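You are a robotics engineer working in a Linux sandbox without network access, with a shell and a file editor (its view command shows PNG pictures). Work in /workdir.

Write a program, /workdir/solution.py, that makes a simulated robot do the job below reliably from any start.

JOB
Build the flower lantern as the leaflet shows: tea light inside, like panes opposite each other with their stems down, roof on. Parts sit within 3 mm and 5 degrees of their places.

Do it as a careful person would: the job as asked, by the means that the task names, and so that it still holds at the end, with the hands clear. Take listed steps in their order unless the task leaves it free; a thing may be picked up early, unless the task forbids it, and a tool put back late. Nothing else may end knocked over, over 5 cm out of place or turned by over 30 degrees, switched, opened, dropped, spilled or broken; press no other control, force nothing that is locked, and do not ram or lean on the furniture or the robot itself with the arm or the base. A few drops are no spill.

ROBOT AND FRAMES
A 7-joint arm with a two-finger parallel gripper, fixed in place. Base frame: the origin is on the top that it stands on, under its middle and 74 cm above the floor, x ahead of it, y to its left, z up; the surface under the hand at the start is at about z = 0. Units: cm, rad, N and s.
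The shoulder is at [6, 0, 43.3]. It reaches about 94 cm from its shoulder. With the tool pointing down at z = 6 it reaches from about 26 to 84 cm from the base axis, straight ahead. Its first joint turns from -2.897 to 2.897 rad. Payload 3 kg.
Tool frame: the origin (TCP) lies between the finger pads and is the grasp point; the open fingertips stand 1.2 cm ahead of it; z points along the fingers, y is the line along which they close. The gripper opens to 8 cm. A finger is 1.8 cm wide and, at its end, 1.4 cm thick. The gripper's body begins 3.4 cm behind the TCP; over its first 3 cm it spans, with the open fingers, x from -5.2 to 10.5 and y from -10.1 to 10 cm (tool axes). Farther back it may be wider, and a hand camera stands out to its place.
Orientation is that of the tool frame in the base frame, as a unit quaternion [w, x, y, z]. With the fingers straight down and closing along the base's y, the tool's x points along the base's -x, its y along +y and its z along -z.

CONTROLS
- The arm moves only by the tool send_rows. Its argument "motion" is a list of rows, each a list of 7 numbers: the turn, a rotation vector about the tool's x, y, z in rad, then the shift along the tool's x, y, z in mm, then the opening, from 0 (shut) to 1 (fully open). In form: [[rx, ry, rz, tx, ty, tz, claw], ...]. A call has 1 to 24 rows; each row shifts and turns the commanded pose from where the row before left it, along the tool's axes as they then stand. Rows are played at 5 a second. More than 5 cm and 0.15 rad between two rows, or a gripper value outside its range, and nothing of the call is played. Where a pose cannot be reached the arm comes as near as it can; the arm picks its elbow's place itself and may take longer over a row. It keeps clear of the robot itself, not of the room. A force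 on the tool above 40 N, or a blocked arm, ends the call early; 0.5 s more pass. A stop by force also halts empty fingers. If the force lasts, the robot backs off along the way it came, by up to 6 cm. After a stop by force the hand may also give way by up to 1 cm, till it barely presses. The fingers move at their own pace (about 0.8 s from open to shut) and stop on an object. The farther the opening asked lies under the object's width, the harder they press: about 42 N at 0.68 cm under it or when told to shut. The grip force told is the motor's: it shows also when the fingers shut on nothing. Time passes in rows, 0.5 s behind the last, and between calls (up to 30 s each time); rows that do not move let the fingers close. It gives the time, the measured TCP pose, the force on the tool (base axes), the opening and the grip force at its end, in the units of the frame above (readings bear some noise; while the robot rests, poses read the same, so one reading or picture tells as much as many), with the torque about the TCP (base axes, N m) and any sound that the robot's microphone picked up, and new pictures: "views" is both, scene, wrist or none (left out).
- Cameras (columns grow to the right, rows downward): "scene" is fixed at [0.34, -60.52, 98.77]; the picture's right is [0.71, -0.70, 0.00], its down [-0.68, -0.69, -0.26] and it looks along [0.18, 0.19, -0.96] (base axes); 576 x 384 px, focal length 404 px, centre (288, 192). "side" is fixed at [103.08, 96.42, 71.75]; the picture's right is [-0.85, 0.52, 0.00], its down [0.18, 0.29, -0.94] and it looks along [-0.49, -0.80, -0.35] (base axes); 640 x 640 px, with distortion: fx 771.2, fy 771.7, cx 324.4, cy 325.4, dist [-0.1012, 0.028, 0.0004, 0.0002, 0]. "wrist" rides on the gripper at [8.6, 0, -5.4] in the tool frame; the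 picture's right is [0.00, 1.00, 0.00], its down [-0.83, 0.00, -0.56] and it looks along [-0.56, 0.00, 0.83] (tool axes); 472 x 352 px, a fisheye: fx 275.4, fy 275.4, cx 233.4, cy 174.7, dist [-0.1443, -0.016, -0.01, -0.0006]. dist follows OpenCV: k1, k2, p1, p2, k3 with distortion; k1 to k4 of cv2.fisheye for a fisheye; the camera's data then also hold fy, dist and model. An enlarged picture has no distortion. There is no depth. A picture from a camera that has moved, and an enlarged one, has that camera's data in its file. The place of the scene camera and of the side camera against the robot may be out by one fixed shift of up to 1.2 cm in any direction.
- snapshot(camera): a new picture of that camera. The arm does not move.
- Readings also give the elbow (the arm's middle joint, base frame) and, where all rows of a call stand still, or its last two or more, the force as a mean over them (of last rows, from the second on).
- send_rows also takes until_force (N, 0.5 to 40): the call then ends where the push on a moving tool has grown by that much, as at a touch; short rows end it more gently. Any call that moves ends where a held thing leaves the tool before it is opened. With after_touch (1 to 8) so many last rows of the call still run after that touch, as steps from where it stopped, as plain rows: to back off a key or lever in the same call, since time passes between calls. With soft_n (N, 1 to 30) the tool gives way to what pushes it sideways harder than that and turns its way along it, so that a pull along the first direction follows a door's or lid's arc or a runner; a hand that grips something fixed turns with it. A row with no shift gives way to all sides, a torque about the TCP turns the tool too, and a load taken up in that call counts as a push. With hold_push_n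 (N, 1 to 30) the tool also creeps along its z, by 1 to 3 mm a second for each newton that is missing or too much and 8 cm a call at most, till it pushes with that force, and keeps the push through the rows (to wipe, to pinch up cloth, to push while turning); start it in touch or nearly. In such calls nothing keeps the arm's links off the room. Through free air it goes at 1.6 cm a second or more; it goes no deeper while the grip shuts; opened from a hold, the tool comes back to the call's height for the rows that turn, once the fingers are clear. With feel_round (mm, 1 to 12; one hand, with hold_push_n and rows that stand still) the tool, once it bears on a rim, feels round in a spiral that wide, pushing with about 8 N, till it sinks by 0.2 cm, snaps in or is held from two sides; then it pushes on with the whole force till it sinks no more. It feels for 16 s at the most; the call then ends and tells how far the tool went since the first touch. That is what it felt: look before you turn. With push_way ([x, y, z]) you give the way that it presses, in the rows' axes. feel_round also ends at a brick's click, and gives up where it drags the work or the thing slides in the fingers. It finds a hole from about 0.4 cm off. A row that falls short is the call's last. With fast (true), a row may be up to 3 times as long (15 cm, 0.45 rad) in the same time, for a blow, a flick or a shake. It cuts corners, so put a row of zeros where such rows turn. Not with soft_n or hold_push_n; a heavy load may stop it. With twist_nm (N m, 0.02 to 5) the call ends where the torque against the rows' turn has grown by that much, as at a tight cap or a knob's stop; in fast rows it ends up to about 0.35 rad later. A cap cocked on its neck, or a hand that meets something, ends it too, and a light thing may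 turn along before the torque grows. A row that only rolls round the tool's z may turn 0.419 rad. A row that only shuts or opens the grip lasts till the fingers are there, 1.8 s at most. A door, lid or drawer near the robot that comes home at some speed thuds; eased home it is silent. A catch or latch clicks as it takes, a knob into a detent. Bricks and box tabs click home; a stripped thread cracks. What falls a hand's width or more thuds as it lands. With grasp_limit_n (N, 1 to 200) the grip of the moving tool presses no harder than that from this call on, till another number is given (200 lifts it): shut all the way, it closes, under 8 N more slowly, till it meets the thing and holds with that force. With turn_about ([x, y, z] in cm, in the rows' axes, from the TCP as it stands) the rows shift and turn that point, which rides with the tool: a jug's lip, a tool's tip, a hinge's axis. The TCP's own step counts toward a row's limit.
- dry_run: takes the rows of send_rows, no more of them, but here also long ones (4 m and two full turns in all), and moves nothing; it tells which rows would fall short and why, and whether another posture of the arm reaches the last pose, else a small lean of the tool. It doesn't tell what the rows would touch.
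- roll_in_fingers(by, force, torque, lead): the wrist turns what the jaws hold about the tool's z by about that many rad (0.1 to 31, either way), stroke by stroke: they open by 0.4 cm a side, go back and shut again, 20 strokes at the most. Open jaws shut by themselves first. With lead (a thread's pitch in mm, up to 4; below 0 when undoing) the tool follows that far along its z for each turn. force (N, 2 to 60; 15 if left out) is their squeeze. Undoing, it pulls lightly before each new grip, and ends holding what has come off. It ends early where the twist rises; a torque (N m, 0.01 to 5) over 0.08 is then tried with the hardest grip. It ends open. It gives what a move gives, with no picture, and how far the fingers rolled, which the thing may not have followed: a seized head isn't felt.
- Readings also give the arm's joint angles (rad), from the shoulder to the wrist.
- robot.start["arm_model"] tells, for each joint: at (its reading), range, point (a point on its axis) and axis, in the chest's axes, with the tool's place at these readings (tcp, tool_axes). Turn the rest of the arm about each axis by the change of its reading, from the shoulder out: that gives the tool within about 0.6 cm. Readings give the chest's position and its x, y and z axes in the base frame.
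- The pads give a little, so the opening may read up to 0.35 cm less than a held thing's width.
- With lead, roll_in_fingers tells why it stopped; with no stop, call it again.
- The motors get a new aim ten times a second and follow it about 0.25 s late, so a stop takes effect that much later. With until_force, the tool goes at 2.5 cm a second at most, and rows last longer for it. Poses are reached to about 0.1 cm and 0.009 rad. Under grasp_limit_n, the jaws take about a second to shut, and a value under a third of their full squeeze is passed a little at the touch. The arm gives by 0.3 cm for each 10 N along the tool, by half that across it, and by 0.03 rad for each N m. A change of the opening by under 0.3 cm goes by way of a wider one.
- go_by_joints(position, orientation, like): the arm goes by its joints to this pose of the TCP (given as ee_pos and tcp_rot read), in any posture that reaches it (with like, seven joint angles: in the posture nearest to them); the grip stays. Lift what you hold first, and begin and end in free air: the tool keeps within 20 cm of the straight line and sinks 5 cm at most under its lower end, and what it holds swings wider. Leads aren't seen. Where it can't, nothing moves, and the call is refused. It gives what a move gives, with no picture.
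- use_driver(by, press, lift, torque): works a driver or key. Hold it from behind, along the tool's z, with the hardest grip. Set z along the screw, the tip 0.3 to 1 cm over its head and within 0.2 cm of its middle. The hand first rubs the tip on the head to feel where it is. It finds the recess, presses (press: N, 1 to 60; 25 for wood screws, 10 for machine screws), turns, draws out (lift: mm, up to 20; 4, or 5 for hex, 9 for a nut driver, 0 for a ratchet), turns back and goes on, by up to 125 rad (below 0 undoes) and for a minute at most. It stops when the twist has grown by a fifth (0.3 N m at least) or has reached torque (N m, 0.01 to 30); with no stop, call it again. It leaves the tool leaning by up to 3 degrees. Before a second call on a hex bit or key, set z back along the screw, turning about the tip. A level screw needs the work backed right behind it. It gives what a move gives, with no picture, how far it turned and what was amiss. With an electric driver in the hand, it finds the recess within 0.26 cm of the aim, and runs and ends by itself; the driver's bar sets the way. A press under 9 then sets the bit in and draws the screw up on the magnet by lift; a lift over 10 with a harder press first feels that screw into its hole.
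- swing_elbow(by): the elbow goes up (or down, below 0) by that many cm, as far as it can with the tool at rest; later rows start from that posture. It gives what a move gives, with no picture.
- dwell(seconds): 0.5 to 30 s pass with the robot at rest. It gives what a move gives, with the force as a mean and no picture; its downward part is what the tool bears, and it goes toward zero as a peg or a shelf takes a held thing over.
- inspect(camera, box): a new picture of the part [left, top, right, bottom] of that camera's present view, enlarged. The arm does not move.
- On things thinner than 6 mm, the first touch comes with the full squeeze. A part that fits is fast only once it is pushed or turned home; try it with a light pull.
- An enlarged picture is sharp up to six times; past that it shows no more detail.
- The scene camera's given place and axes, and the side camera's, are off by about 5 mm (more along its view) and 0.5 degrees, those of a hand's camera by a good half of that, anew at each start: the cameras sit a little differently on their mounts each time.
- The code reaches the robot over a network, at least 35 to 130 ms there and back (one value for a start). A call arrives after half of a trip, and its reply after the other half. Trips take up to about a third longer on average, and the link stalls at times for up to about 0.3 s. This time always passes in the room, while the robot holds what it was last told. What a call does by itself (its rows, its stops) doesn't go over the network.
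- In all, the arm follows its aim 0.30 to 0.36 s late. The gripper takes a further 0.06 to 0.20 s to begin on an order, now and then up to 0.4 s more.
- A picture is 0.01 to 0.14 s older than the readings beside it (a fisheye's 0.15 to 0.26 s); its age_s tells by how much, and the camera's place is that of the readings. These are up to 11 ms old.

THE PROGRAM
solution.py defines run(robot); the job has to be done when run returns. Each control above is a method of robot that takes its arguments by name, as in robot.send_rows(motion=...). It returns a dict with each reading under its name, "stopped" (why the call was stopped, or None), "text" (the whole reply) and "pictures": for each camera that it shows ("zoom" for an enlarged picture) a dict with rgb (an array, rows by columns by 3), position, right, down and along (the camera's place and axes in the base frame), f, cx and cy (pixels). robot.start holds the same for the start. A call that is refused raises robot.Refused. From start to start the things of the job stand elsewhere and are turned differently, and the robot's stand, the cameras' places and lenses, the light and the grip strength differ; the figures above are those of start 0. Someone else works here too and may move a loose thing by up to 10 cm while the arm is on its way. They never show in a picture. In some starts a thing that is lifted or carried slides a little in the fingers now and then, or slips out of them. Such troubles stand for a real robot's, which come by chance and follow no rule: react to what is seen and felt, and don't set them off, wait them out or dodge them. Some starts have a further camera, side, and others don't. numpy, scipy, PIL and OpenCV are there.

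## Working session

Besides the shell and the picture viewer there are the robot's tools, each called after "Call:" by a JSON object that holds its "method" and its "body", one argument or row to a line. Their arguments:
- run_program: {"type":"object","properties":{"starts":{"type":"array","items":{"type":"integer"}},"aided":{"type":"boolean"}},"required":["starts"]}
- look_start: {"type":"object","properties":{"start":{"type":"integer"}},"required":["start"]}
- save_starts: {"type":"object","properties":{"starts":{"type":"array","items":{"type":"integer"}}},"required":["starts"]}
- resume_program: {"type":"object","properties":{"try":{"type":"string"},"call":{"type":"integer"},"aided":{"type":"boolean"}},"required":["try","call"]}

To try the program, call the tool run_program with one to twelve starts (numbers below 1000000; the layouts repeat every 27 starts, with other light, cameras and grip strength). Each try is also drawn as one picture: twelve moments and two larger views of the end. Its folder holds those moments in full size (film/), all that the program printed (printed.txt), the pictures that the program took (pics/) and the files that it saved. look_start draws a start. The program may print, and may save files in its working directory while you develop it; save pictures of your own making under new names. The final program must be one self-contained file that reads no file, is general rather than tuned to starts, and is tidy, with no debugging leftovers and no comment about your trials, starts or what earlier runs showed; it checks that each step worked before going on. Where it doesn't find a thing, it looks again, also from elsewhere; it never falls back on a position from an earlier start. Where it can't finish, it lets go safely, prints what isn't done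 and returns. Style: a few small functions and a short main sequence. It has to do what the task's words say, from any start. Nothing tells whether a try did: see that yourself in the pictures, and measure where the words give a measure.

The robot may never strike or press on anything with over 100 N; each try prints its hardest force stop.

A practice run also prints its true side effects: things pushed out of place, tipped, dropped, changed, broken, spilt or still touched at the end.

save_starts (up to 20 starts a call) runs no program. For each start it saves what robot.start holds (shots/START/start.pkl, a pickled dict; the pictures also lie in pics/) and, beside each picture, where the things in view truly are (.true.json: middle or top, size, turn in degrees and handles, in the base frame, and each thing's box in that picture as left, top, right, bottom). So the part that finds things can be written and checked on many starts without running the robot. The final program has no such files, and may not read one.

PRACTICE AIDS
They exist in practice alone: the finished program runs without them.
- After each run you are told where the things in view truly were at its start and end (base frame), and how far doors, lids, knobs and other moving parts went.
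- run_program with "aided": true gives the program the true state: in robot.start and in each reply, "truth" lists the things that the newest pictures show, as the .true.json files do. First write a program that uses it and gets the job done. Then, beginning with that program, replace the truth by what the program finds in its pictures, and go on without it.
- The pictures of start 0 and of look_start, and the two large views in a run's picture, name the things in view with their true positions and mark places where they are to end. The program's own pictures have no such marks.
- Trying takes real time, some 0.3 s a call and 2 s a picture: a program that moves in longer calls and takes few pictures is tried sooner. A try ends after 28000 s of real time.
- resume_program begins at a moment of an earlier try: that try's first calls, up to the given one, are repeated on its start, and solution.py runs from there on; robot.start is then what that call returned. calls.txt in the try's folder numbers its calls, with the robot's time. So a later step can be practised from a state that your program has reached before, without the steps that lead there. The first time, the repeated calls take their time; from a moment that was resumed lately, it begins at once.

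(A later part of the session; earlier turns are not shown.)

```bash
cd /workdir && sed -n 900,1324p solution.py
```

```text
                T[:3, 3] = point - carry(T @ self.mount, [0, -0.1 * distance, distance])
                if hand_gap(T, boxes, riders) > 2:
                    score, q = best_posture([T], boxes, riders, self.arm.q)
                    beyond = max(hand_outreach(T) - max(ROOM, np.hypot(*point[:2]) + 10), 0)
                    options.append((score - 0.1 * abs(lean - leans[0]) - 0.03 * beyond, q))
        score, q = max(options, key=lambda o: o[0], default=(-np.inf, None))
        if score == -np.inf:
            if distance > 55:
                raise Trouble("there is no place to look from")
            return self.view_from(point, distance + 6, yaws, leans, boxes)
        self.arm.travel(q, boxes, riders)
        self.arm.rest()

    def picture(self, *things):
        """A new picture of the hand's camera, enlarged on the things if they are small in it."""
        wide = View(self.lens, self.arm.at @ self.mount)
        surroundings = [t.middle() + circle(5.5, 0, 12) @ wide.camera[:3, :3].T for t in things]
        pixels = wide.project(np.vstack([np.zeros((0, 3))] + surroundings + [t.outline() for t in things]))
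        pixels = pixels[wide.shows(pixels, -50)]
        if len(pixels) and np.ptp(pixels, axis=0).max() < 320:
            box = np.r_[np.clip(pixels.min(0) - 14, 0, wide.size - 60), np.clip(pixels.max(0) + 14, 60, wide.size)]
            reply = self.robot.inspect(camera="wrist", box=box.astype(int).tolist())
            return View(reply["pictures"]["zoom"], wide.camera)
        return View(self.robot.snapshot(camera="wrist")["pictures"]["wrist"], wide.camera)

    def search(self, thing, view, moves, pivot):
        """Of many moves about a pivot, the one after which a thing's edges show best in a picture."""
        edges = edges_in_sight(view, thing.shapes(), self.hiders(thing))
        return moves[clearest(view, *edges, pivot @ moves @ inv(pivot))]

    def locate(self, thing, view, spread, guesses=STAY, pivot=None, reaches=(12, 8, 5, 3, 2, 2)):
        """Fits a thing's edges to a picture, from each guessed move about the pivot.

        The first guess is favoured. If the thing is plainly there, moves it to where it is seen and gives the share
        of its edges that show, else 0."""
        hiders, pivot = self.hiders(thing), thing.place if pivot is None else pivot
        free = np.eye(6)[np.flatnonzero(spread)]

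        def fit_from(guess):
            first = pivot @ guess @ inv(pivot)

            def move(x):
                return pivot @ guess @ nudge(x @ free) @ inv(pivot @ guess)

            edges = edges_in_sight(view, [(shape, first @ T) for shape, T in thing.shapes()], hiders)
            x, share = fit([(view, *edges, move)], free @ spread, reaches)
            return share, move(x) @ first

        fits = [fit_from(guess) for guess in guesses]
        share, move = max(fits, key=lambda f: f[0] + 0.06 * (f is fits[0] and f[0] >= thing.kind.plain))
        if share < thing.kind.plain:
            return 0.0
        thing.move(move)
        return share

    def in_view(self, thing, view):
        return in_sight(view, thing.outline(), self.hiders(thing)).mean() > 0.65

    def colour_match(self, thing, view):
        """How well the picture shows a thing's colours where it is thought to be (0 to 1)."""
        hiders, match = thing.shapes() + self.hiders(thing), []
        for name, points in thing.kind.spots.items():
            points = carry(thing.place, points)
            points = points[in_sight(view, points, hiders)]
            match += [likeness(view.sample(view.tones, view.project(points)), name).mean()] if len(points) else []
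        return min(match, default=0)

    def confirm(self, thing, rough, wide):
        """Whether a wide and an enlarged picture show a thing's colours and edges near this rough place."""
        before = thing.place
        turn = wrap(yaw_of(rough) - yaw_of(before), 2 * np.pi / thing.kind.turns)
        thing.move(pose(*rough[:3, 3], yaw_of(before) + turn) @ inv(before))
        if self.in_view(thing, wide):
            guesses = self.search(thing, wide, NEARBY, rough) @ thing.kind.echoes
            if (self.locate(thing, wide, ROUGH, guesses, rough, (4, 3, 2, 2))
                    and self.in_view(thing, wide) and self.colour_match(thing, wide) > thing.kind.vivid
                    and self.locate(thing, self.picture(thing), ROUGH)):
                thing.move(pose(z=-thing.place[2, 3]))
                return True
        thing.move(before @ inv(thing.place))
        return False

    def survey(self, sought, lost=()):
        """Finds the things anew from high above, from ever more places while a sought or a lost one is missing."""
        known = [t for t in self.found if t.kind not in (FALLEN_POST, *FALLEN_PANES)]
        boxes = self.boxes() + [LOW] if self.leaflet in known else [CROWDED]
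        self.found = [t for t in known if t is self.leaflet]
        self.missing = [t for t in known if t is not self.leaflet] + self.missing
        lookouts = [lookout(self.bearing + turn + self.arm.rng.uniform(-0.1, 0.1), radius) for turn, radius in TOUR]
        for spot in (p for p in lookouts if abs(azimuth(p)) < 2.1):
            self.view_from(spot, 50, azimuth(spot) + np.arange(-2, 3) * 0.6, (0.6,), boxes)
            wide, boxes = self.picture(), [CROWDED]
            if self.leaflet in self.found:
                self.confirm(self.leaflet, self.leaflet.place, wide)
            for thing in self.missing + [t for t in lost if t not in self.found]:
                last_place = [thing.place] * (thing in known)
                if any(self.confirm(thing, place, wide)
                       for place in chain(last_place, likely_places(wide, thing.kind, self.boxes() + MOUNT[2:]))):
                    self.missing = [t for t in self.missing if t is not thing]
                    self.found.append(thing)
            if not set(sought) & set(self.missing) and set(lost) <= set(self.found):
                break
        if self.found:
            self.bearing = azimuth(np.mean([t.middle() for t in self.found], 0))
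        for thing in set(sought) & set(self.missing):
            raise Trouble(f"the {thing.kind.name} isn't to be seen")

    def calibrate(self):
        """Measures how the camera sits on the hand, and the base's place, from three sides of the base."""
        base, shots, first = self.base, [], yaw_of(self.arm.at)

        def shift(x):
            return base.place @ pose(x[6], x[7], 0, x[8]) @ inv(base.place)

        for k in range(3):
            self.view_from(base.middle(), 26, first + k * 2.1 + np.array([0, 0.35, -0.35]), boxes=self.boxes() + [LOW])
            view = self.picture(base)
            shots.append((view, *edges_in_sight(view, base.shapes(), self.hiders(base)),
                          lambda x, camera=view.camera: camera @ inv(camera @ nudge(x[:6])) @ shift(x)))
        x, share = fit(shots, [0.3] * 3 + [0.006] * 3 + [0.3, 0.3, 0.03], (36, 30, 24, 18, 12, 8, 5, 3, 2, 2))
        if share < 0.7:
            raise Trouble("the base isn't where it was")
        self.mount = self.mount @ nudge(x[:6])
        base.move(shift(x))

    def read_flower(self, pane, view):
        """Tells a fern pane from a daisy pane by the colours on its face; False if the picture leaves it open."""
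        points = carry(pane.place, [(x, 0, z) for x in np.linspace(-2.6, 2.6, 14) for z in np.linspace(1, 9.6, 22)])
        points = points[in_sight(view, points, self.hiders(pane))]
        if len(points) < 60 or abs((inv(pane.place) @ view.camera)[1, 3]) < 4:
            return False
        tones = view.sample(view.tones, view.project(points))
        green, pink = likeness(tones, "green").mean(), likeness(tones, "pink").mean()
        pane.kind = FERN if green > pink else DAISY
        return max(green, pink) > 1.6 * min(green, pink)

    def read_grooves(self, post, view):
        """Turns a post's frame to its grooves, which show as notches in its top; False if they aren't plain."""
        patch, notches = rectangle(0.09, 0.12, POST_LENGTH, 0.68), []
        for side in SIDES:
            points = carry(post.place @ side, [patch + [0, y, 0] for y in (0, -0.56, 0.56)])
            if not in_sight(view, points.reshape(-1, 3), self.hiders(post)).all():
                return False
            middle, *corners = view.sample(view.smooth, view.project(points))
            notches.append(min(np.linalg.norm(middle - corner.mean(0), axis=1).mean() for corner in corners))
        pairs = np.minimum(notches, np.roll(notches, -1))
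        post.place = post.place @ SIDES[pairs.argmax()]
        return pairs.max() > 0.2 + 1.5 * np.roll(notches, -pairs.argmax())[2:].max()

    def take_stock(self, store):
        """Looks closely at the posts' holder or the panes' rack: what stands in it, and how it is turned."""
        kinds, stands = ((POST,), HOLES) if store is self.holder else (PANES, SLOTS)
        read = self.read_grooves if store is self.holder else self.read_flower
        yaws = np.pi / 6 * np.array([2, 3, 4, 8, 9, 10] + [0, 6] * (store is self.holder))
        yaws += yaw_of(store.place) + self.arm.rng.uniform(-0.15, 0.15)
        taken, unseen = len(stands) - len(store.parts) - sum(map(self.astray, kinds)), []
        for look in range(3 if taken < 4 else 0):
            self.view_from(store.middle() + 6 * UP, 28, yaws, boxes=self.boxes() + [LOW])
            view = self.picture(store)
            yaws = [y for y in yaws if abs(wrap(y - yaw_of(self.arm.at))) > 1] or yaws
            if look == 0:
                if not self.locate(store, view, FLAT, STAY + [self.search(store, view, CLOSE_BY, store.place)]):
                    raise Trouble(f"the {store.kind.name} isn't where it was")
                store.parts = [Thing(kinds[0], store.place @ stand) for stand in stands]
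                unseen = list(store.parts)
            for part in list(unseen):
                if self.locate(part, view, TILTED, LEANS if part.kind in PANES else STAY) and read(part, view):
                    unseen.remove(part)
            if len(unseen) <= taken:
                break
        store.parts = [part for part in store.parts if part not in unseen]


# ---------------------------------------------------------------- building

RISE = 4.4  # the hand pauses this far over a grip
SURE = 0.58  # the share of its edges that any part shows from close by, if it stands as it should
SLIDES = [pose(z=-drop) for drop in np.arange(0, 3.1, 0.3)]


class Builder(Bench):
    """Picks parts up and sets them in their seats."""

    def __init__(self, robot):
        super().__init__(robot)
        self.calibrated, self.whim, self.origin, self.gripped = False, 0.0, None, None

    def plan_seat(self, in_hand, targets, near, skip=None):
        """The handiest of the (seat, pose) targets for a part held so: score, seat, pose and the posture above it."""
        boxes, plans = self.boxes(skip), [(-np.inf, None, None, None)]
        for lift, stages, cost in ((3.2, 3, 0), (1.6, 3, 0.1), (1.4, 6, 0.3)):
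            for seat, T in targets:
                heights = [seat.depth + lift, *np.linspace(seat.depth, 0, stages)[1:]]
                way = [moved(self.base.place @ T, z=h) @ inv(in_hand) for h in heights]
                score, q = best_posture(way, boxes, np.zeros((0, 4)), near)
                plans.append((score - cost, seat, T, q))
            if max(p[0] for p in plans) > 0.15:
                break
        return max(plans, key=lambda p: p[0])

    def plan_grip(self, part, targets):
        """The best grip with which the part can be both taken and set in, and the posture above it."""
        boxes, fingers, place, picks = self.boxes(part), finger_balls(part.kind.width + 1.7), part.upright(), []
        for grip, cost in part.kind.grips:
            score, q = best_posture([moved(place @ grip, z=RISE), place @ grip], boxes, fingers, self.arm.q)
            picks.append((score - cost + self.arm.rng.normal(0, self.whim), grip, q))
        plans = []
        for score, grip, q in sorted(picks, key=lambda p: -p[0]):
            if score == -np.inf or sum(p[0] > -np.inf for p in plans) >= 5:
                break
            plans.append((score + self.plan_seat(inv(grip), targets, q, part)[0], grip, q))
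        score, grip, q = max(plans, key=lambda p: p[0], default=(-np.inf, None, None))
        if score == -np.inf:
            raise Trouble(f"the {part.kind.name} can't be gripped so that it can be set in")
        return grip, q

    def see_held(self):
        """Checks that the part is still in the fingers, and measures how it sits there."""
        part, arm = self.held, self.arm
        if not arm.holds():
            raise Trouble(f"the {part.kind.name} has slipped out")
        part.place = arm.at @ self.gripped
        view, spread = self.picture(part), (0.15, 0.05, 0.1, 0.01, 0.03, 0.02)
        slides = [self.gripped @ slide @ inv(self.gripped) for slide in SLIDES]
        swings = [nudge([0, 0, 0, 0, turn, 0]) @ slide for turn in np.arange(-0.4, 0.41, 0.08) for slide in slides[::2]]
        if (self.locate(part, view, spread, slides + [self.in_hand @ inv(self.gripped)], arm.at)
                or self.locate(part, view, spread, swings, arm.at) > part.kind.plain + 0.12):
            self.in_hand = inv(arm.at) @ part.place
        part.place = arm.at @ self.in_hand

    def clasp(self, part, targets):
        """Goes over a part, measures it once more and shuts the fingers on it."""
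        arm, kind = self.arm, part.kind
        grip, q = self.plan_grip(part, targets)
        arm.grip(kind.width + 1.7)
        arm.travel(q, self.boxes(), self.riders())
        arm.line(moved(part.place @ grip, z=RISE))
        view = self.picture(part)
        guesses = LEANS if kind in PANES else STAY
        if part in self.found:
            guesses = STAY + [self.search(part, view, CLOSE_BY, part.place)]
        if self.locate(part, view, (0.2, 0.2, 0, 0.003, 0.003, 0.03), guesses) < SURE:
            raise Trouble(f"the {kind.name} isn't where it was")
        arm.line(moved(part.place @ grip, z=RISE - 0.7))
        if not arm.line(part.place @ grip, step=0.5, until_force=7):
            raise Trouble(f"the fingers don't get round the {kind.name}")
        if not kind.width * 0.6 < arm.grip(0) < kind.width + 0.3:
            arm.grip(kind.width + 1.7)
            raise Trouble(f"the fingers missed the {kind.name}")

    def pick(self, part, targets):
        """Lifts a part; one that slides down in the fingers is set back rather than carried by its very end."""
        arm = self.arm
        self.clasp(part, targets)
        self.take_away(part)
        self.held, self.origin = part, part.upright()
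        hand = inv(part.place) @ arm.at
        self.in_hand = self.gripped = inv(hand @ pose(y=-hand[:2, 3] @ hand[:2, 1]))  # the fingers centre it
        arm.line(moved(arm.aim, *RISE * part.place[:3, 2]), step=0.7)
        self.see_held()
        if part.place[2, 3] < self.origin[2, 3] + RISE - 0.8:
            if self.lower(self.origin, STORE_DEPTH):
                self.let_go()
                raise Trouble(f"the {part.kind.name} slid in the fingers and was set back")
            arm.line(moved(self.origin, z=RISE) @ inv(self.in_hand), step=0.7)
            self.see_held()

    def lower(self, T, depth):
        """Lowers the held part by feel into a seat that is so deep; tells whether it went home."""
        arm = self.arm

        def off():
            return (arm.at @ self.in_hand - T)[:3, 3]

        free = arm.line(moved(T, z=depth + 0.6) @ inv(self.in_hand), step=0.5, until_force=4)
        for _ in range(3):
            if free and np.linalg.norm(off()[:2]) > 0.04:
                free = arm.line(moved(arm.aim, *(-0.8 * off()[:2]), -0.1), until_force=4)
        free = free and arm.line(moved(arm.aim, z=depth - 0.6 - off()[2]), step=0.1, until_force=4, rest=2)
        if free and off()[2] > 1.2:
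            free = arm.line(moved(arm.aim, z=0.7 - off()[2]), step=0.5, until_force=8, rest=2)
        free = free and arm.line(moved(arm.aim, z=-1.2 - off()[2]), step=0.1, until_force=5, rest=2)
        return not free and off()[2] < 0.25 + 0.04 * depth and arm.holds()

    def let_go(self):
        part, self.held = self.held, None
        self.arm.grip(part.kind.width + 1.2)
        self.arm.line(moved(self.arm.aim, z=RISE + 0.6), step=1)

    def put(self, targets):
        """Sets the held part into one of the targets, looking anew and searching round it at each try; gives that."""
        arm, part, planned = self.arm, self.held, None
        for tries in range(20):
            while planned is None or np.linalg.norm(turn_of(inv(planned) @ self.in_hand)) > 0.08:
                planned = self.in_hand
                score, seat, T, q = self.plan_seat(planned, targets, arm.q)
                if score == -np.inf:
                    raise Trouble(f"the {part.kind.name}'s seat can't be reached")
                arm.travel(q, self.boxes(), self.riders())
                arm.rest()
                self.see_held()
            on_base = np.abs(T[:2, 3]).max() < BASE.half[0]
            if on_base and not self.locate(self.base, self.picture(self.base), STEADY, reaches=(8, 5, 3, 2)):
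                raise Trouble("the base isn't where it was")
            reach, turn = 0.06 * np.sqrt(max(tries - 1, 0)), 2.4 * tries
            if self.lower(moved(self.base.place @ T, reach * np.cos(turn), reach * np.sin(turn)), seat.depth):
                self.let_go()
                return seat, T
            arm.line(moved(arm.aim, z=max(1, seat.depth + 1.4 + T[2, 3] - (arm.at @ self.in_hand)[2, 3])), step=0.7)
            self.see_held()
        raise Trouble(f"the {part.kind.name} doesn't go in")

    def at_home(self, part, depth, view):
        """Whether a picture shows a part where it belongs in a seat that is so deep, rather than standing proud."""
        home, heights = part.place, [pose(z=h) for h in np.arange(0, min(depth, 3) + 0.1, 0.25)]
        seen = self.locate(part, view, SNUG, heights, reaches=(6, 4, 2, 2)) >= SURE
        miss, part.place = inv(home) @ part.place, home
        if part.kind in PANES:  # seen edge-on from afar, the empty grooves have much the same edges
            _, aside, above = (inv(home) @ view.camera)[:3, 3]
            seen = seen and (abs(aside) > 4 or above < 22)
        if part.kind is LIGHT:  # the empty ring has much the same edges, but is dark
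            seen = seen and np.median(view.sample(view.smooth, view.project(carry(home, circle(1.2, 1.8))))) > (
                1.2 * np.median(view.sample(view.smooth, view.project(carry(home, circle(3.3, 0))))))
        return seen and np.linalg.norm(miss[:2, 3]) < 0.25 and miss[2, 3] < 0.35 and np.linalg.norm(miss[:2, 2]) < 0.06

    def seated(self, kind, targets):
        """The seat among the targets in which such a part is seen at home, from here or else from other sides."""
        parts, first = {seat: Thing(kind, self.base.place @ T) for seat, T in targets}, yaw_of(self.arm.at)
        for look in range(4):
            if look:
                self.view_from(self.base.middle() + 7 * UP, 28, first + 1.9 * look + np.array([-1, -0.7, -0.4]))
            view = self.picture(*parts.values())
            for seat, part in parts.items():
                if self.at_home(part, seat.depth, view):
                    self.base.parts.append(part)
                    return seat

    def regroup(self, kind):
        """Backs off, notes whether the part is still held, looks at everything again and searches for a lost part."""
        arm = self.arm
        arm.rest()
        if not arm.holds():
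            self.held = None
        if arm.at[2, 3] < 38:
            arm.line(moved(arm.aim, z=min(38 - arm.at[2, 3], 14) if self.found else 38 - arm.at[2, 3]), step=1.5)
        if self.held:
            self.see_held()
        if not self.calibrated:
            self.survey([self.base, self.leaflet])
            self.calibrate()
            self.calibrated = True
        self.survey(self.found + self.missing)
        for store, kinds in ((self.holder, [POST]), (self.rack, PANES)):
            self.take_stock(store)
            if any(self.astray(k) not in (0, k is kind) for k in kinds):
                raise Trouble(f"not all parts in the {store.kind.name} are plain to see")
        if self.astray(kind):
            self.survey(self.found, [Thing(kind.fallen or kind)])

    def stand_up(self, part):
        """Stands a fallen post in the holder again, or a fallen pane in the rack."""
        store, stands, yaws, ends = ((self.holder, HOLES, SIDES, SIDES[::2]) if part.kind is FALLEN_POST else
                                     (self.rack, SLOTS, SIDES[1::2], SIDES[:1]))
        length, _, thickness = part.kind.half
        raised_up = pose(thickness, 0, length, R=spin(1, -QUARTER))
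        free = [store.place @ T for T in stands
                if all(np.linalg.norm((t.place - store.place @ T)[:2, 3]) > 2 for t in store.parts)]
        seat = Seat([inv(self.base.place) @ T @ yaw @ raised_up @ end for T in free for yaw in yaws for end in ends],
                    STORE_DEPTH)
        if part is not self.held:
            self.pick(part, seat.targets())
        self.put(seat.targets())

    def fetch(self, kind, targets):
        """Takes a part of this kind in hand, unless one is astray that may have dropped into its seat."""
        fallen = [t for t in self.found + [self.held] if t and t.kind is kind.fallen]
        if fallen:
            self.stand_up(fallen[0])
            self.regroup(kind)
        if self.loose(kind) and not self.held and not self.astray(kind):
            centre = self.rack.middle() if kind in PANES else SHOULDER
            self.pick(max(self.loose(kind), key=lambda t: np.linalg.norm(t.middle() - centre)), targets)

    def install(self, kind, seats):
        """Brings a part of this kind into one of the seats, starting over after a trouble; gives that seat."""
        targets = [target for seat in seats for target in seat.targets()]
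        for attempt in range(8):
            self.whim = 0.03 * attempt
            try:
                if attempt or not self.calibrated:
                    self.regroup(kind)
                self.fetch(kind, targets)
                seat = self.seated(kind, [self.put(targets)] if self.held else targets)
                if seat:
                    return seat
                raise Trouble(f"the {kind.name} isn't seen in its seat")
            except (Trouble, self.robot.Refused) as trouble:
                print("Trouble:", trouble)
        raise Trouble(f"the {kind.name} isn't in its place")

    def leave(self):
        """Sets down what is still held where it came from, and takes the hand clear."""
        if self.held and self.arm.holds():
            try:
                self.put(Seat([inv(self.base.place) @ self.origin], STORE_DEPTH).targets())
            except Trouble:
                if self.held:
                    self.arm.line(moved(self.arm.aim, z=-self.arm.at[2, 3]), step=0.3, until_force=4)
                    self.let_go()
        self.arm.line(moved(self.arm.aim, z=5))


def run(robot):
    builder, sockets = Builder(robot), list(SOCKETS)
    steps = [(LIGHT, [RING])] + [(POST, sockets)] * 4
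    steps += [(FERN, [GROOVES[0]]), (FERN, [GROOVES[2]]), (DAISY, [GROOVES[1]]), (DAISY, [GROOVES[3]]), (ROOF, [TOP])]
    try:
        while steps:
            kind, seats = steps[0]
            seats.remove(builder.install(kind, seats))
            steps.pop(0)
        print("The lantern is built.")
    except Trouble as trouble:
        print(f"Not finished, as {trouble}. Still to set in:", ", ".join(kind.name for kind, _ in steps))
    builder.leave()
```

Call:
{"method": "run_program", "body": {
  "starts": [526021,564247,235131,773604,379687,777504,372813,627415,734371,678789,525065,459505],
  "aided": false
}}

```text
start 526021: the program ran to its end; ended at 554 s after 369 calls; force stops 0; side effects: none; picture: runs/032_start526021/film.png
truly, at the start (base frame, cm): slate lantern base middle [51.9, -5.8, 1.6], turned 31.0 degrees; battery tea light middle [68.0, -2.2, 1.9], turned 71.0 degrees; grooved post middle [39.1, -30.2, 7.2], turned 25.0 degrees; grooved post middle [36.5, -24.7, 7.2], turned 115.0 degrees; grooved post middle [44.5, -27.6, 7.2], turned 115.0 degrees; grooved post middle [42.0, -22.2, 7.2], turned -155.0 degrees; fern pane middle [60.2, 10.7, 6.1], turned 44.0 degrees; daisy pane middle [57.2, 13.8, 6.1], turned 44.0 degrees; fern pane middle [54.1, 17.0, 6.1], turned 44.0 degrees; daisy pane middle [51.1, 20.2, 6.1], turned 44.0 degrees; lantern roof middle [12.8, -23.4, 2.8], turned 36.0 degrees; post holder middle [40.5, -26.2, 1.5], turned 25.0 degrees
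truly, at the end (base frame, cm): slate lantern base middle [51.9, -5.8, 1.6], turned 31.0 degrees; battery tea light middle [51.9, -5.8, 4.5], turned 56.0 degrees; grooved post middle [50.4, -11.6, 7.1], turned 31.0 degrees; grooved post middle [46.1, -4.5, 7.1], turned -59.0 degrees; grooved post middle [57.6, -7.3, 7.1], turned 121.0 degrees; grooved post middle [53.3, -0.1, 7.1], turned -149.0 degrees; fern pane middle [54.1, -9.4, 7.9], turned 31.0 degrees; daisy pane middle [48.3, -8.0, 7.9], turned -59.0 degrees; fern pane middle [49.7, -2.3, 7.9], turned 31.0 degrees; daisy pane middle [55.4, -3.6, 7.9], turned 121.0 degrees; lantern roof middle [51.9, -5.7, 15.1], turned -149.0 degrees; pane holder middle [55.7, 15.3, 1.5], turned 44.0 degrees; post holder middle [40.5, -26.2, 1.5], turned 25.0 degrees; lantern leaflet middle [29.8, 25.3, 13.3], turned 50.0 degrees
Trouble: the tea light isn't where it was
The lantern is built.

start 564247: the program ran to its end; ended at 520 s after 337 calls; force stops 0; side effects: none; picture: runs/032_start564247/film.png
truly, at the start (base frame, cm): slate lantern base middle [36.9, -35.5, 1.6], turned 177.0 degrees; battery tea light middle [40.4, -20.4, 1.9], turned -174.0 degrees; grooved post middle [19.1, -13.2, 7.2], turned -27.0 degrees; grooved post middle [21.8, -7.8, 7.2], turned 63.0 degrees; grooved post middle [24.4, -15.9, 7.2], turned 63.0 degrees; grooved post middle [27.1, -10.6, 7.2], turned 153.0 degrees; fern pane middle [68.6, -18.2, 6.1], turned 33.0 degrees; daisy pane middle [66.2, -14.5, 6.1], turned 33.0 degrees; fern pane middle [63.8, -10.9, 6.1], turned 33.0 degrees; daisy pane middle [61.4, -7.2, 6.1], turned 33.0 degrees; lantern roof middle [8.0, -25.8, 2.8], turned -1.0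 degrees; pane holder middle [65.0, -12.7, 1.5], turned 33.0 degrees; post holder middle [23.1, -11.9, 1.5], turned -27.0 degrees; lantern leaflet middle [42.0, 13.3, 13.3], turned -5.0 degrees
truly, at the end (base frame, cm): slate lantern base middle [36.9, -35.5, 1.6], turned 177.0 degrees; battery tea light middle [36.9, -35.4, 4.5], turned -179.0 degrees; grooved post middle [40.9, -40.0, 7.1], turned 87.0 degrees; grooved post middle [33.0, -31.1, 7.1], turned -93.0 degrees; grooved post middle [41.4, -31.5, 7.1], turned 177.0 degrees; grooved post middle [32.5, -39.5, 7.1], turned -3.0 degrees; fern pane middle [36.7, -39.7, 7.9], turned -3.0 degrees; daisy pane middle [32.8, -35.3, 7.9], turned -93.0 degrees; fern pane middle [37.2, -31.3, 7.9], turned -3.0 degrees; daisy pane middle [41.2, -35.7, 7.9], turned -94.0 degrees; lantern roof middle [37.0, -35.5, 15.1], turned 177.0 degrees; post holder middle [23.1, -11.9, 1.5], turned -27.0 degrees; pane holder middle [65.0, -12.7, 1.5], turned 33.0 degrees
The lantern is built.

start 235131: the program ran to its end; ended at 477 s after 322 calls; force stops 0; side effects: none; picture: runs/032_start235131/film.png
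truly, at the start (base frame, cm): slate lantern base middle [36.5, -26.3, 1.6], turned -133.0 degrees; battery tea light middle [52.4, -19.0, 1.9], turned -130.0 degrees; grooved post middle [14.9, -21.1, 7.2], turned -9.0 degrees; grooved post middle [15.9, -15.2, 7.2], turned 81.0 degrees; grooved post middle [20.8, -22.0, 7.2], turned 81.0 degrees; grooved post middle [21.8, -16.1, 7.2], turned 171.0 degrees; fern pane middle [49.4, -42.5, 6.1], turned -48.0 degrees; daisy pane middle [52.6, -39.5, 6.1], turned -48.0 degrees; fern pane middle [55.9, -36.6, 6.1], turned -48.0 degrees; daisy pane middle [59.2, -33.6, 6.1], turned -48.0 degrees; lantern roof middle [26.5, 0.3, 2.8], turned -24.0 degrees; lantern leaflet middle [61.9, -4.5, 13.3], turned -45.0 degrees
truly, at the end (base frame, cm): slate lantern base middle [36.5, -26.3, 1.6], turned -133.0 degrees; battery tea light middle [36.5, -26.3, 4.5], turned -157.0 degrees; grooved post middle [36.3, -20.3, 7.1], turned -133.0 degrees; grooved post middle [30.6, -26.5, 7.1], turned -43.0 degrees; grooved post middle [36.7, -32.2, 7.1], turned 47.0 degrees; grooved post middle [42.5, -26.0, 7.1], turned 137.0 degrees; fern pane middle [33.6, -29.3, 7.9], turned -43.0 degrees; daisy pane middle [33.5, -23.4, 7.9], turned -133.0 degrees; fern pane middle [39.5, -23.2, 7.9], turned -43.0 degrees; daisy pane middle [39.6, -29.1, 7.9], turned -133.0 degrees; lantern roof middle [36.6, -26.2, 15.1], turned 47.0 degrees; post holder middle [18.4, -18.6, 1.5], turned -9.0 degrees; pane holder middle [54.2, -38.0, 1.5], turned -48.0 degrees; lantern leaflet middle [61.9, -4.5, 13.3], turned -45.0 degrees
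The lantern is built.

start 773604: the program ran to its end; ended at 493 s after 325 calls; force stops 0; side effects: none; picture: runs/032_start773604/film.png
truly, at the start (base frame, cm): slate lantern base middle [20.1, -41.1, 1.6], turned -77.0 degrees; battery tea light middle [33.1, -41.4, 1.9], turned 162.0 degrees; grooved post middle [24.5, -19.2, 7.2], turned -100.0 degrees; grooved post middle [30.4, -20.3, 7.2], turned -10.0 degrees; grooved post middle [23.4, -25.1, 7.2], turned -10.0 degrees; grooved post middle [29.3, -26.2, 7.2], turned 80.0 degrees; fern pane middle [22.0, -65.1, 6.1], turned -76.0 degrees; daisy pane middle [26.3, -64.0, 6.1], turned -76.0 degrees; fern pane middle [30.5, -62.9, 6.1], turned -76.0 degrees; daisy pane middle [34.8, -61.8, 6.1], turned -76.0 degrees; lantern roof middle [25.3, -3.8, 2.8], turned -67.0 degrees; pane holder middle [28.4, -63.5, 1.5], turned -76.0 degrees; post holder middle [26.9, -22.7, 1.5], turned -100.0 degrees
truly, at the end (base frame, cm): slate lantern base middle [20.1, -41.1, 1.6], turned -77.0 degrees; battery tea light middle [20.0, -41.1, 4.5], turned 148.0 degrees; grooved post middle [23.3, -36.1, 7.1], turned -167.0 degrees; grooved post middle [15.1, -37.9, 7.1], turned -77.0 degrees; grooved post middle [25.1, -44.2, 7.1], turned 103.0 degrees; grooved post middle [17.0, -46.1, 7.1], turned 13.0 degrees; fern pane middle [21.1, -45.2, 7.9], turned -167.0 degrees; daisy pane middle [16.0, -42.0, 7.9], turned -77.0 degrees; fern pane middle [19.2, -37.1, 7.9], turned 13.0 degrees; daisy pane middle [24.2, -40.2, 7.9], turned -77.0 degrees; lantern roof middle [20.0, -41.1, 15.1], turned 103.0 degrees; post holder middle [26.9, -22.7, 1.5], turned -100.0 degrees; pane holder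 middle [28.4, -63.5, 1.5], turned -76.0 degrees; lantern leaflet middle [54.0, -40.2, 13.3], turned -84.0 degrees
Trouble: the fern pane has slipped out
The lantern is built.

start 379687: the program ran to its end; ended at 468 s after 305 calls; force stops 0; side effects: none; picture: runs/032_start379687/film.png
truly, at the start (base frame, cm): slate lantern base middle [32.7, 12.8, 1.6], turned -176.0 degrees; battery tea light middle [47.4, 8.7, 1.9], turned -35.0 degrees; grooved post middle [25.5, -9.5, 7.2], turned 49.0 degrees; grooved post middle [20.9, -5.6, 7.2], turned 139.0 degrees; grooved post middle [29.4, -4.9, 7.2], turned 139.0 degrees; grooved post middle [24.8, -1.0, 7.2], turned -131.0 degrees; fern pane middle [56.2, 23.8, 6.1], turned 61.0 degrees; daisy pane middle [52.4, 25.9, 6.1], turned 61.0 degrees; fern pane middle [48.5, 28.0, 6.1], turned 61.0 degrees; daisy pane middle [44.7, 30.2, 6.1], turned 61.0 degrees; lantern roof middle [15.2, -18.8, 2.8], turned 31.0 degrees; post holder middle [25.1, -5.3, 1.5], turned 49.0 degrees
truly, at the end (base frame, cm): slate lantern base middle [32.7, 12.8, 1.6], turned -176.0 degrees; battery tea light middle [32.8, 12.7, 4.5], turned 46.0 degrees; grooved post middle [37.2, 8.9, 7.1], turned 95.0 degrees; grooved post middle [36.6, 17.3, 7.1], turned -175.0 degrees; grooved post middle [28.8, 8.2, 7.1], turned 4.0 degrees; grooved post middle [28.2, 16.6, 7.1], turned -86.0 degrees; fern pane middle [33.0, 8.6, 7.9], turned 4.0 degrees; daisy pane middle [28.5, 12.4, 7.9], turned -86.0 degrees; fern pane middle [32.3, 16.9, 7.9], turned -175.0 degrees; daisy pane middle [36.9, 13.1, 7.9], turned -86.0 degrees; lantern roof middle [32.8, 12.7, 15.1], turned 5.0 degrees; lantern leaflet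 middle [23.8, 34.0, 13.3], turned 57.0 degrees; post holder middle [25.1, -5.3, 1.5], turned 49.0 degrees; pane holder middle [50.5, 27.0, 1.5], turned 61.0 degrees
The lantern is built.

start 777504: the program ran to its end; ended at 590 s after 403 calls; force stops 0; side effects: none; picture: runs/032_start777504/film.png
truly, at the start (base frame, cm): slate lantern base middle [28.7, -40.2, 1.6], turned -47.0 degrees; battery tea light middle [12.9, -54.9, 1.9], turned 93.0 degrees; grooved post middle [8.5, -23.1, 7.2], turned -96.0 degrees; grooved post middle [14.5, -23.7, 7.2], turned -6.0 degrees; grooved post middle [7.9, -29.1, 7.2], turned -6.0 degrees; grooved post middle [13.9, -29.7, 7.2], turned 84.0 degrees; fern pane middle [19.4, -61.6, 6.1], turned -77.0 degrees; daisy pane middle [23.7, -60.6, 6.1], turned -77.0 degrees; fern pane middle [28.0, -59.6, 6.1], turned -77.0 degrees; daisy pane middle [32.3, -58.6, 6.1], turned -77.0 degrees; lantern roof middle [24.5, -3.5, 2.8], turned -108.0 degrees; lantern leaflet middle [52.1, -42.1, 13.3], turned -86.0 degrees; post holder middle [11.2, -26.4, 1.5], turned -96.0 degrees; pane holder middle [25.9, -60.1, 1.5], turned -77.0 degrees
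truly, at the end (base frame, cm): slate lantern base middle [28.7, -40.2, 1.6], turned -47.0 degrees; battery tea light middle [28.6, -40.2, 4.5], turned 105.0 degrees; grooved post middle [22.8, -40.0, 7.1], turned -47.0 degrees; grooved post middle [34.7, -40.5, 7.1], turned 132.0 degrees; grooved post middle [29.0, -34.3, 7.1], turned -137.0 degrees; grooved post middle [28.5, -46.2, 7.1], turned 43.0 degrees; fern pane middle [31.6, -43.2, 7.9], turned -137.0 degrees; daisy pane middle [25.7, -43.1, 7.9], turned 133.0 degrees; fern pane middle [25.9, -37.2, 7.9], turned -137.0 degrees; daisy pane middle [31.9, -37.4, 7.9], turned -47.0 degrees; lantern roof middle [28.8, -40.2, 15.1], turned 43.0 degrees; lantern leaflet middle [52.1, -42.1, 13.3], turned -86.0 degrees; pane holder middle [26.1, -60.1, 1.5], turned -77.0 degrees; post holder middle [11.0, -26.3, 1.5], turned -95.0 degrees
Trouble: the post slid in the fingers and was set back
Trouble: the post slid in the fingers and was set back
The lantern is built.

start 372813: the program ran to its end; ended at 507 s after 353 calls; force stops 0; side effects: none; picture: runs/032_start372813/film.png
truly, at the start (base frame, cm): slate lantern base middle [40.5, -16.0, 1.6], turned -131.0 degrees; battery tea light middle [52.2, -28.4, 1.9], turned 4.0 degrees; grooved post middle [28.7, 1.0, 7.2], turned -35.0 degrees; grooved post middle [32.1, 5.9, 7.2], turned 55.0 degrees; grooved post middle [33.6, -2.5, 7.2], turned 55.0 degrees; grooved post middle [37.0, 2.4, 7.2], turned 145.0 degrees; fern pane middle [57.9, -35.8, 6.1], turned -49.0 degrees; daisy pane middle [61.3, -33.0, 6.1], turned -49.0 degrees; fern pane middle [64.6, -30.1, 6.1], turned -49.0 degrees; daisy pane middle [67.9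, -27.2, 6.1], turned -49.0 degrees; lantern roof middle [26.3, 20.0, 2.8], turned -42.0 degrees; lantern leaflet middle [67.0, 0.7, 13.3], turned -48.0 degrees; pane holder middle [62.9, -31.5, 1.5], turned -49.0 degrees; post holder middle [32.9, 1.7, 1.5], turned -35.0 degrees
truly, at the end (base frame, cm): slate lantern base middle [40.5, -16.0, 1.6], turned -131.0 degrees; battery tea light middle [40.6, -16.0, 4.5], turned 41.0 degrees; grooved post middle [40.1, -10.1, 7.1], turned -132.0 degrees; grooved post middle [34.6, -16.4, 7.1], turned -41.0 degrees; grooved post middle [46.5, -15.6, 7.1], turned 139.0 degrees; grooved post middle [40.9, -22.0, 7.1], turned 49.0 degrees; fern pane middle [37.7, -19.1, 7.9], turned -41.0 degrees; daisy pane middle [37.3, -13.2, 7.9], turned -131.0 degrees; fern pane middle [43.3, -12.9, 7.9], turned -41.0 degrees; daisy pane middle [43.8, -18.8, 7.9], turned 49.0 degrees; lantern roof middle [40.6, -16.0, 15.1], turned -41.0 degrees; post holder middle [32.8, 1.7, 1.5], turned -36.0 degrees; lantern leaflet middle [67.0, 0.7, 13.3], turned -48.0 degrees; pane holder middle [62.9, -31.5, 1.5], turned -49.0 degrees
Trouble: the post slid in the fingers and was set back
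The lantern is built.

start 627415: the program ran to its end; ended at 510 s after 336 calls; force stops 0; side effects: none; picture: runs/032_start627415/film.png
truly, at the start (base frame, cm): slate lantern base middle [43.7, -14.8, 1.6], turned -14.0 degrees; battery tea light middle [80.1, -27.1, 1.9], turned 164.0 degrees; grooved post middle [29.4, -0.8, 7.2], turned -29.0 degrees; grooved post middle [32.3, 4.4, 7.2], turned 61.0 degrees; grooved post middle [34.7, -3.7, 7.2], turned 61.0 degrees; grooved post middle [37.6, 1.6, 7.2], turned 151.0 degrees; fern pane middle [50.0, -42.3, 6.1], turned -10.0 degrees; daisy pane middle [50.8, -38.0, 6.1], turned -10.0 degrees; fern pane middle [51.6, -33.6, 6.1], turned -10.0 degrees; daisy pane middle [52.3, -29.3, 6.1], turned -10.0 degrees; lantern roof middle [22.4, 11.5, 2.8], turned -38.0 degrees; pane holder middle [51.2, -35.8, 1.5], turned -10.0 degrees; post holder middle [33.5, 0.4, 1.5], turned -29.0 degrees
truly, at the end (base frame, cm): slate lantern base middle [43.7, -14.8, 1.6], turned -14.0 degrees; battery tea light middle [43.6, -14.9, 4.5], turned -138.0 degrees; grooved post middle [40.7, -9.8, 7.1], turned -104.0 degrees; grooved post middle [38.6, -17.9, 7.1], turned -14.0 degrees; grooved post middle [48.8, -11.8, 7.1], turned 166.0 degrees; grooved post middle [46.8, -19.9, 7.1], turned 76.0 degrees; fern pane middle [42.7, -19.0, 7.9], turned -14.0 degrees; daisy pane middle [39.7, -13.9, 7.9], turned -104.0 degrees; fern pane middle [44.7, -10.8, 7.9], turned -14.0 degrees; daisy pane middle [47.8, -15.8, 7.9], turned 76.0 degrees; lantern roof middle [43.7, -14.8, 15.1], turned 76.0 degrees; post holder middle [33.5, 0.4, 1.5], turned -29.0 degrees; pane holder middle [51.2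, -35.8, 1.5], turned -10.0 degrees; lantern leaflet middle [61.3, 8.8, 13.3], turned -65.0 degrees
The lantern is built.

start 734371: the program ran to its end; ended at 627 s after 430 calls; force stops 0; side effects: none; picture: runs/032_start734371/film.png
truly, at the start (base frame, cm): slate lantern base middle [17.0, -39.5, 1.6], turned 158.0 degrees; battery tea light middle [23.2, -75.3, 1.9], turned -138.0 degrees; grooved post middle [20.7, -17.7, 7.2], turned -89.0 degrees; grooved post middle [26.7, -17.6, 7.2], turned 1.0 degrees; grooved post middle [20.9, -23.7, 7.2], turned 1.0 degrees; grooved post middle [26.9, -23.6, 7.2], turned 91.0 degrees; fern pane middle [15.9, -63.6, 6.1], turned -89.0 degrees; daisy pane middle [20.3, -63.6, 6.1], turned -89.0 degrees; fern pane middle [24.7, -63.5, 6.1], turned -89.0 degrees; daisy pane middle [29.1, -63.4, 6.1], turned -89.0 degrees; lantern roof middle [26.0, -3.5, 2.8], turned -110.0 degrees; pane holder middle [22.5, -63.5, 1.5], turned -89.0 degrees; post holder middle [23.8, -20.7, 1.5], turned -89.0 degrees
truly, at the end (base frame, cm): slate lantern base middle [17.0, -39.5, 1.6], turned 158.0 degrees; battery tea light middle [17.0, -39.6, 4.5], turned -110.0 degrees; grooved post middle [14.7, -34.0, 7.1], turned -112.0 degrees; grooved post middle [19.4, -45.0, 7.1], turned 68.0 degrees; grooved post middle [22.5, -37.2, 7.1], turned 158.0 degrees; grooved post middle [11.6, -41.9, 7.1], turned -22.0 degrees; fern pane middle [15.5, -43.5, 7.9], turned -21.0 degrees; daisy pane middle [13.2, -37.9, 7.9], turned -112.0 degrees; fern pane middle [18.5, -35.6, 7.9], turned -22.0 degrees; daisy pane middle [20.9, -41.1, 7.9], turned -112.0 degrees; lantern roof middle [16.9, -39.5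, 15.1], turned 68.0 degrees; post holder middle [23.7, -20.7, 1.5], turned -89.0 degrees; pane holder middle [22.4, -63.5, 1.5], turned -89.0 degrees; lantern leaflet middle [47.6, -35.1, 13.3], turned -82.0 degrees
Trouble: the post slid in the fingers and was set back
Trouble: the fern pane has slipped out
The lantern is built.

start 678789: the program ran to its end; ended at 460 s after 303 calls; force stops 0; side effects: none; picture: runs/032_start678789/film.png
truly, at the start (base frame, cm): slate lantern base middle [44.6, -35.7, 1.6], turned -166.0 degrees; battery tea light middle [36.8, -6.0, 1.9], turned -24.0 degrees; grooved post middle [18.5, -16.8, 7.2], turned -3.0 degrees; grooved post middle [18.8, -10.8, 7.2], turned 87.0 degrees; grooved post middle [24.5, -17.1, 7.2], turned 87.0 degrees; grooved post middle [24.8, -11.1, 7.2], turned 177.0 degrees; fern pane middle [59.6, -18.2, 6.1], turned 8.0 degrees; daisy pane middle [59.1, -13.9, 6.1], turned 8.0 degrees; fern pane middle [58.5, -9.5, 6.1], turned 8.0 degrees; daisy pane middle [57.9, -5.2, 6.1], turned 8.0 degrees; lantern roof middle [5.8, -24.0, 2.8], turned -4.0 degrees; lantern leaflet middle [38.8, 9.8, 13.3], turned 0.0 degrees; pane holder middle [58.8, -11.7, 1.5], turned 8.0 degrees; post holder middle [21.7, -13.9, 1.5], turned -3.0 degrees
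truly, at the end (base frame, cm): slate lantern base middle [44.6, -35.7, 1.6], turned -166.0 degrees; battery tea light middle [44.6, -35.7, 4.5], turned -130.0 degrees; grooved post middle [49.7, -38.7, 7.1], turned 104.0 degrees; grooved post middle [47.7, -30.6, 7.1], turned -166.0 degrees; grooved post middle [41.5, -40.7, 7.1], turned 14.0 degrees; grooved post middle [39.5, -32.6, 7.1], turned -76.0 degrees; fern pane middle [45.7, -39.7, 7.9], turned 14.0 degrees; daisy pane middle [40.5, -36.6, 7.9], turned -76.0 degrees; fern pane middle [43.6, -31.6, 7.9], turned 14.0 degrees; daisy pane middle [48.8, -34.6, 7.9], turned -76.0 degrees; lantern roof middle [44.6, -35.6, 15.1], turned -166.0 degrees; pane holder middle [58.8, -11.7, 1.5], turned 8.0 degrees; post holder middle [21.7, -13.9, 1.5], turned -3.0 degrees
The lantern is built.

start 525065: the program ran to its end; ended at 509 s after 334 calls; force stops 0; side effects: none; picture: runs/032_start525065/film.png
truly, at the start (base frame, cm): slate lantern base middle [37.8, -11.7, 1.6], turned 119.0 degrees; battery tea light middle [42.5, -32.3, 1.9], turned 79.0 degrees; grooved post middle [15.6, -22.4, 7.2], turned 3.0 degrees; grooved post middle [15.3, -16.4, 7.2], turned 93.0 degrees; grooved post middle [21.6, -22.1, 7.2], turned 93.0 degrees; grooved post middle [21.3, -16.1, 7.2], turned -177.0 degrees; fern pane middle [60.9, -18.2, 6.1], turned 7.0 degrees; daisy pane middle [60.3, -13.8, 6.1], turned 7.0 degrees; fern pane middle [59.8, -9.5, 6.1], turned 7.0 degrees; daisy pane middle [59.2, -5.1, 6.1], turned 7.0 degrees; lantern roof middle [2.6, -23.7, 2.8], turned -28.0 degrees; lantern leaflet middle [47.0, 17.8, 13.3], turned 4.0 degrees; pane holder middle [60.0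, -11.6, 1.5], turned 7.0 degrees; post holder middle [18.5, -19.2, 1.5], turned 3.0 degrees
truly, at the end (base frame, cm): slate lantern base middle [37.8, -11.7, 1.6], turned 119.0 degrees; battery tea light middle [37.7, -11.7, 4.5], turned 152.0 degrees; grooved post middle [32.1, -10.1, 7.1], turned -61.0 degrees; grooved post middle [39.4, -5.9, 7.1], turned -150.0 degrees; grooved post middle [43.5, -13.3, 7.1], turned 119.0 degrees; grooved post middle [36.2, -17.4, 7.1], turned 30.0 degrees; fern pane middle [39.9, -15.4, 7.9], turned 29.0 degrees; daisy pane middle [34.1, -13.8, 7.9], turned -61.0 degrees; fern pane middle [35.7, -8.0, 7.9], turned -150.0 degrees; daisy pane middle [41.5, -9.6, 7.9], turned -61.0 degrees; lantern roof middle [37.9, -11.7, 15.1], turned 119.0 degrees; post holder middle [18.5, -19.2, 1.5], turned 3.0 degrees; pane holder middle [60.0, -11.6, 1.5], turned 7.0 degrees; lantern leaflet middle [47.0, 17.8, 13.3], turned 4.0 degrees
The lantern is built.

start 459505: the program ran to its end; ended at 500 s after 312 calls; force stops 0; side effects: none; picture: runs/032_start459505/film.png
truly, at the start (base frame, cm): slate lantern base middle [39.3, 6.8, 1.6], turned 133.0 degrees; battery tea light middle [72.3, 31.7, 1.9], turned 67.0 degrees; grooved post middle [21.5, 26.1, 7.2], turned 24.0 degrees; grooved post middle [19.0, 31.6, 7.2], turned 114.0 degrees; grooved post middle [27.0, 28.6, 7.2], turned 114.0 degrees; grooved post middle [24.5, 34.1, 7.2], turned -156.0 degrees; fern pane middle [50.7, 22.1, 6.1], turned -19.0 degrees; daisy pane middle [52.1, 26.2, 6.1], turned -19.0 degrees; fern pane middle [53.6, 30.4, 6.1], turned -19.0 degrees; daisy pane middle [55.0, 34.6, 6.1], turned -19.0 degrees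; lantern roof middle [5.9, 31.4, 2.8], turned -16.0 degrees
truly, at the end (base frame, cm): slate lantern base middle [39.3, 6.8, 1.6], turned 133.0 degrees; battery tea light middle [39.3, 6.8, 4.5], turned -10.0 degrees; grooved post middle [33.4, 7.0, 7.1], turned -47.0 degrees; grooved post middle [39.1, 0.9, 7.1], turned 43.0 degrees; grooved post middle [39.6, 12.7, 7.1], turned -137.0 degrees; grooved post middle [45.3, 6.6, 7.1], turned 132.0 degrees; fern pane middle [42.2, 3.8, 7.9], turned 43.0 degrees; daisy pane middle [36.3, 3.9, 7.9], turned -47.0 degrees; fern pane middle [36.5, 9.8, 7.9], turned -137.0 degrees; daisy pane middle [42.5, 9.7, 7.9], turned -47.0 degrees; lantern roof middle [39.5, 6.8, 15.1], turned -137.0 degrees; pane holder middle [52.8, 28.3, 1.5], turned -19.0 degrees; post holder middle [23.0, 30.1, 1.5], turned 24.0 degrees
The lantern is built.
```

```bash
cd /workdir && ls runs/032_start734371 && cat dev/sum.py | head -60; grep -n -i "slip\|thud\|left the\|stopped" runs/032_start734371/calls.txt | head -20
```

```text
calls.txt
film
film.png
pics
printed.txt
solution.py
import sys,re,collections,numpy as np
good=collections.defaultdict(list); bad=collections.defaultdict(list); errs=collections.defaultdict(list)
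for d in sys.argv[1:]:
    for l in open(d+'/log.txt'):
        m=re.match(r'LOC (\S+) (.*?) (ok|NO) (\S+) pic \[(\d*)\] f(\d+).*?ERR \[(.*?)\] yaw (\S+)',l)
        if not m: continue
        who,kind,ok,sh,pic,f,e,yaw=m.groups(); e=np.array(e.split(),float); sh=float(sh); kind=kind.replace('fern ','').replace('daisy ','')
        key=(who+('W' if f=='275' and who=='confirm' else ''),kind); lim=1.0 if who=='confirm' else 0.3
        right=np.linalg.norm(e)<(0.45 if who=="see_held" and kind=="pane" else lim) and (abs(float(yaw))<5 or who=="take_stock")
        (good if right else bad)[key].append(sh)
        if ok=='ok': errs[key].append(np.linalg.norm(e))
        if ok=='ok' and not right and key[0]!='confirmW': print('FALSE+',d[5:],who,kind,sh,'pic',pic,e,yaw)
        if ok=='NO' and right: print('miss',d[5:],who,kind,sh,'pic',pic,'f',f)
for k in sorted(set(good)|set(bad)):
    g,b=np.sort(good[k]),np.sort(bad[k])
    print(*k,'good',len(g),g[:3],np.median(g) if len(g) else '','| bad',len(b),b[::-1][:3],'| maxerr %.2f'%max(errs[k] or [0]))
```

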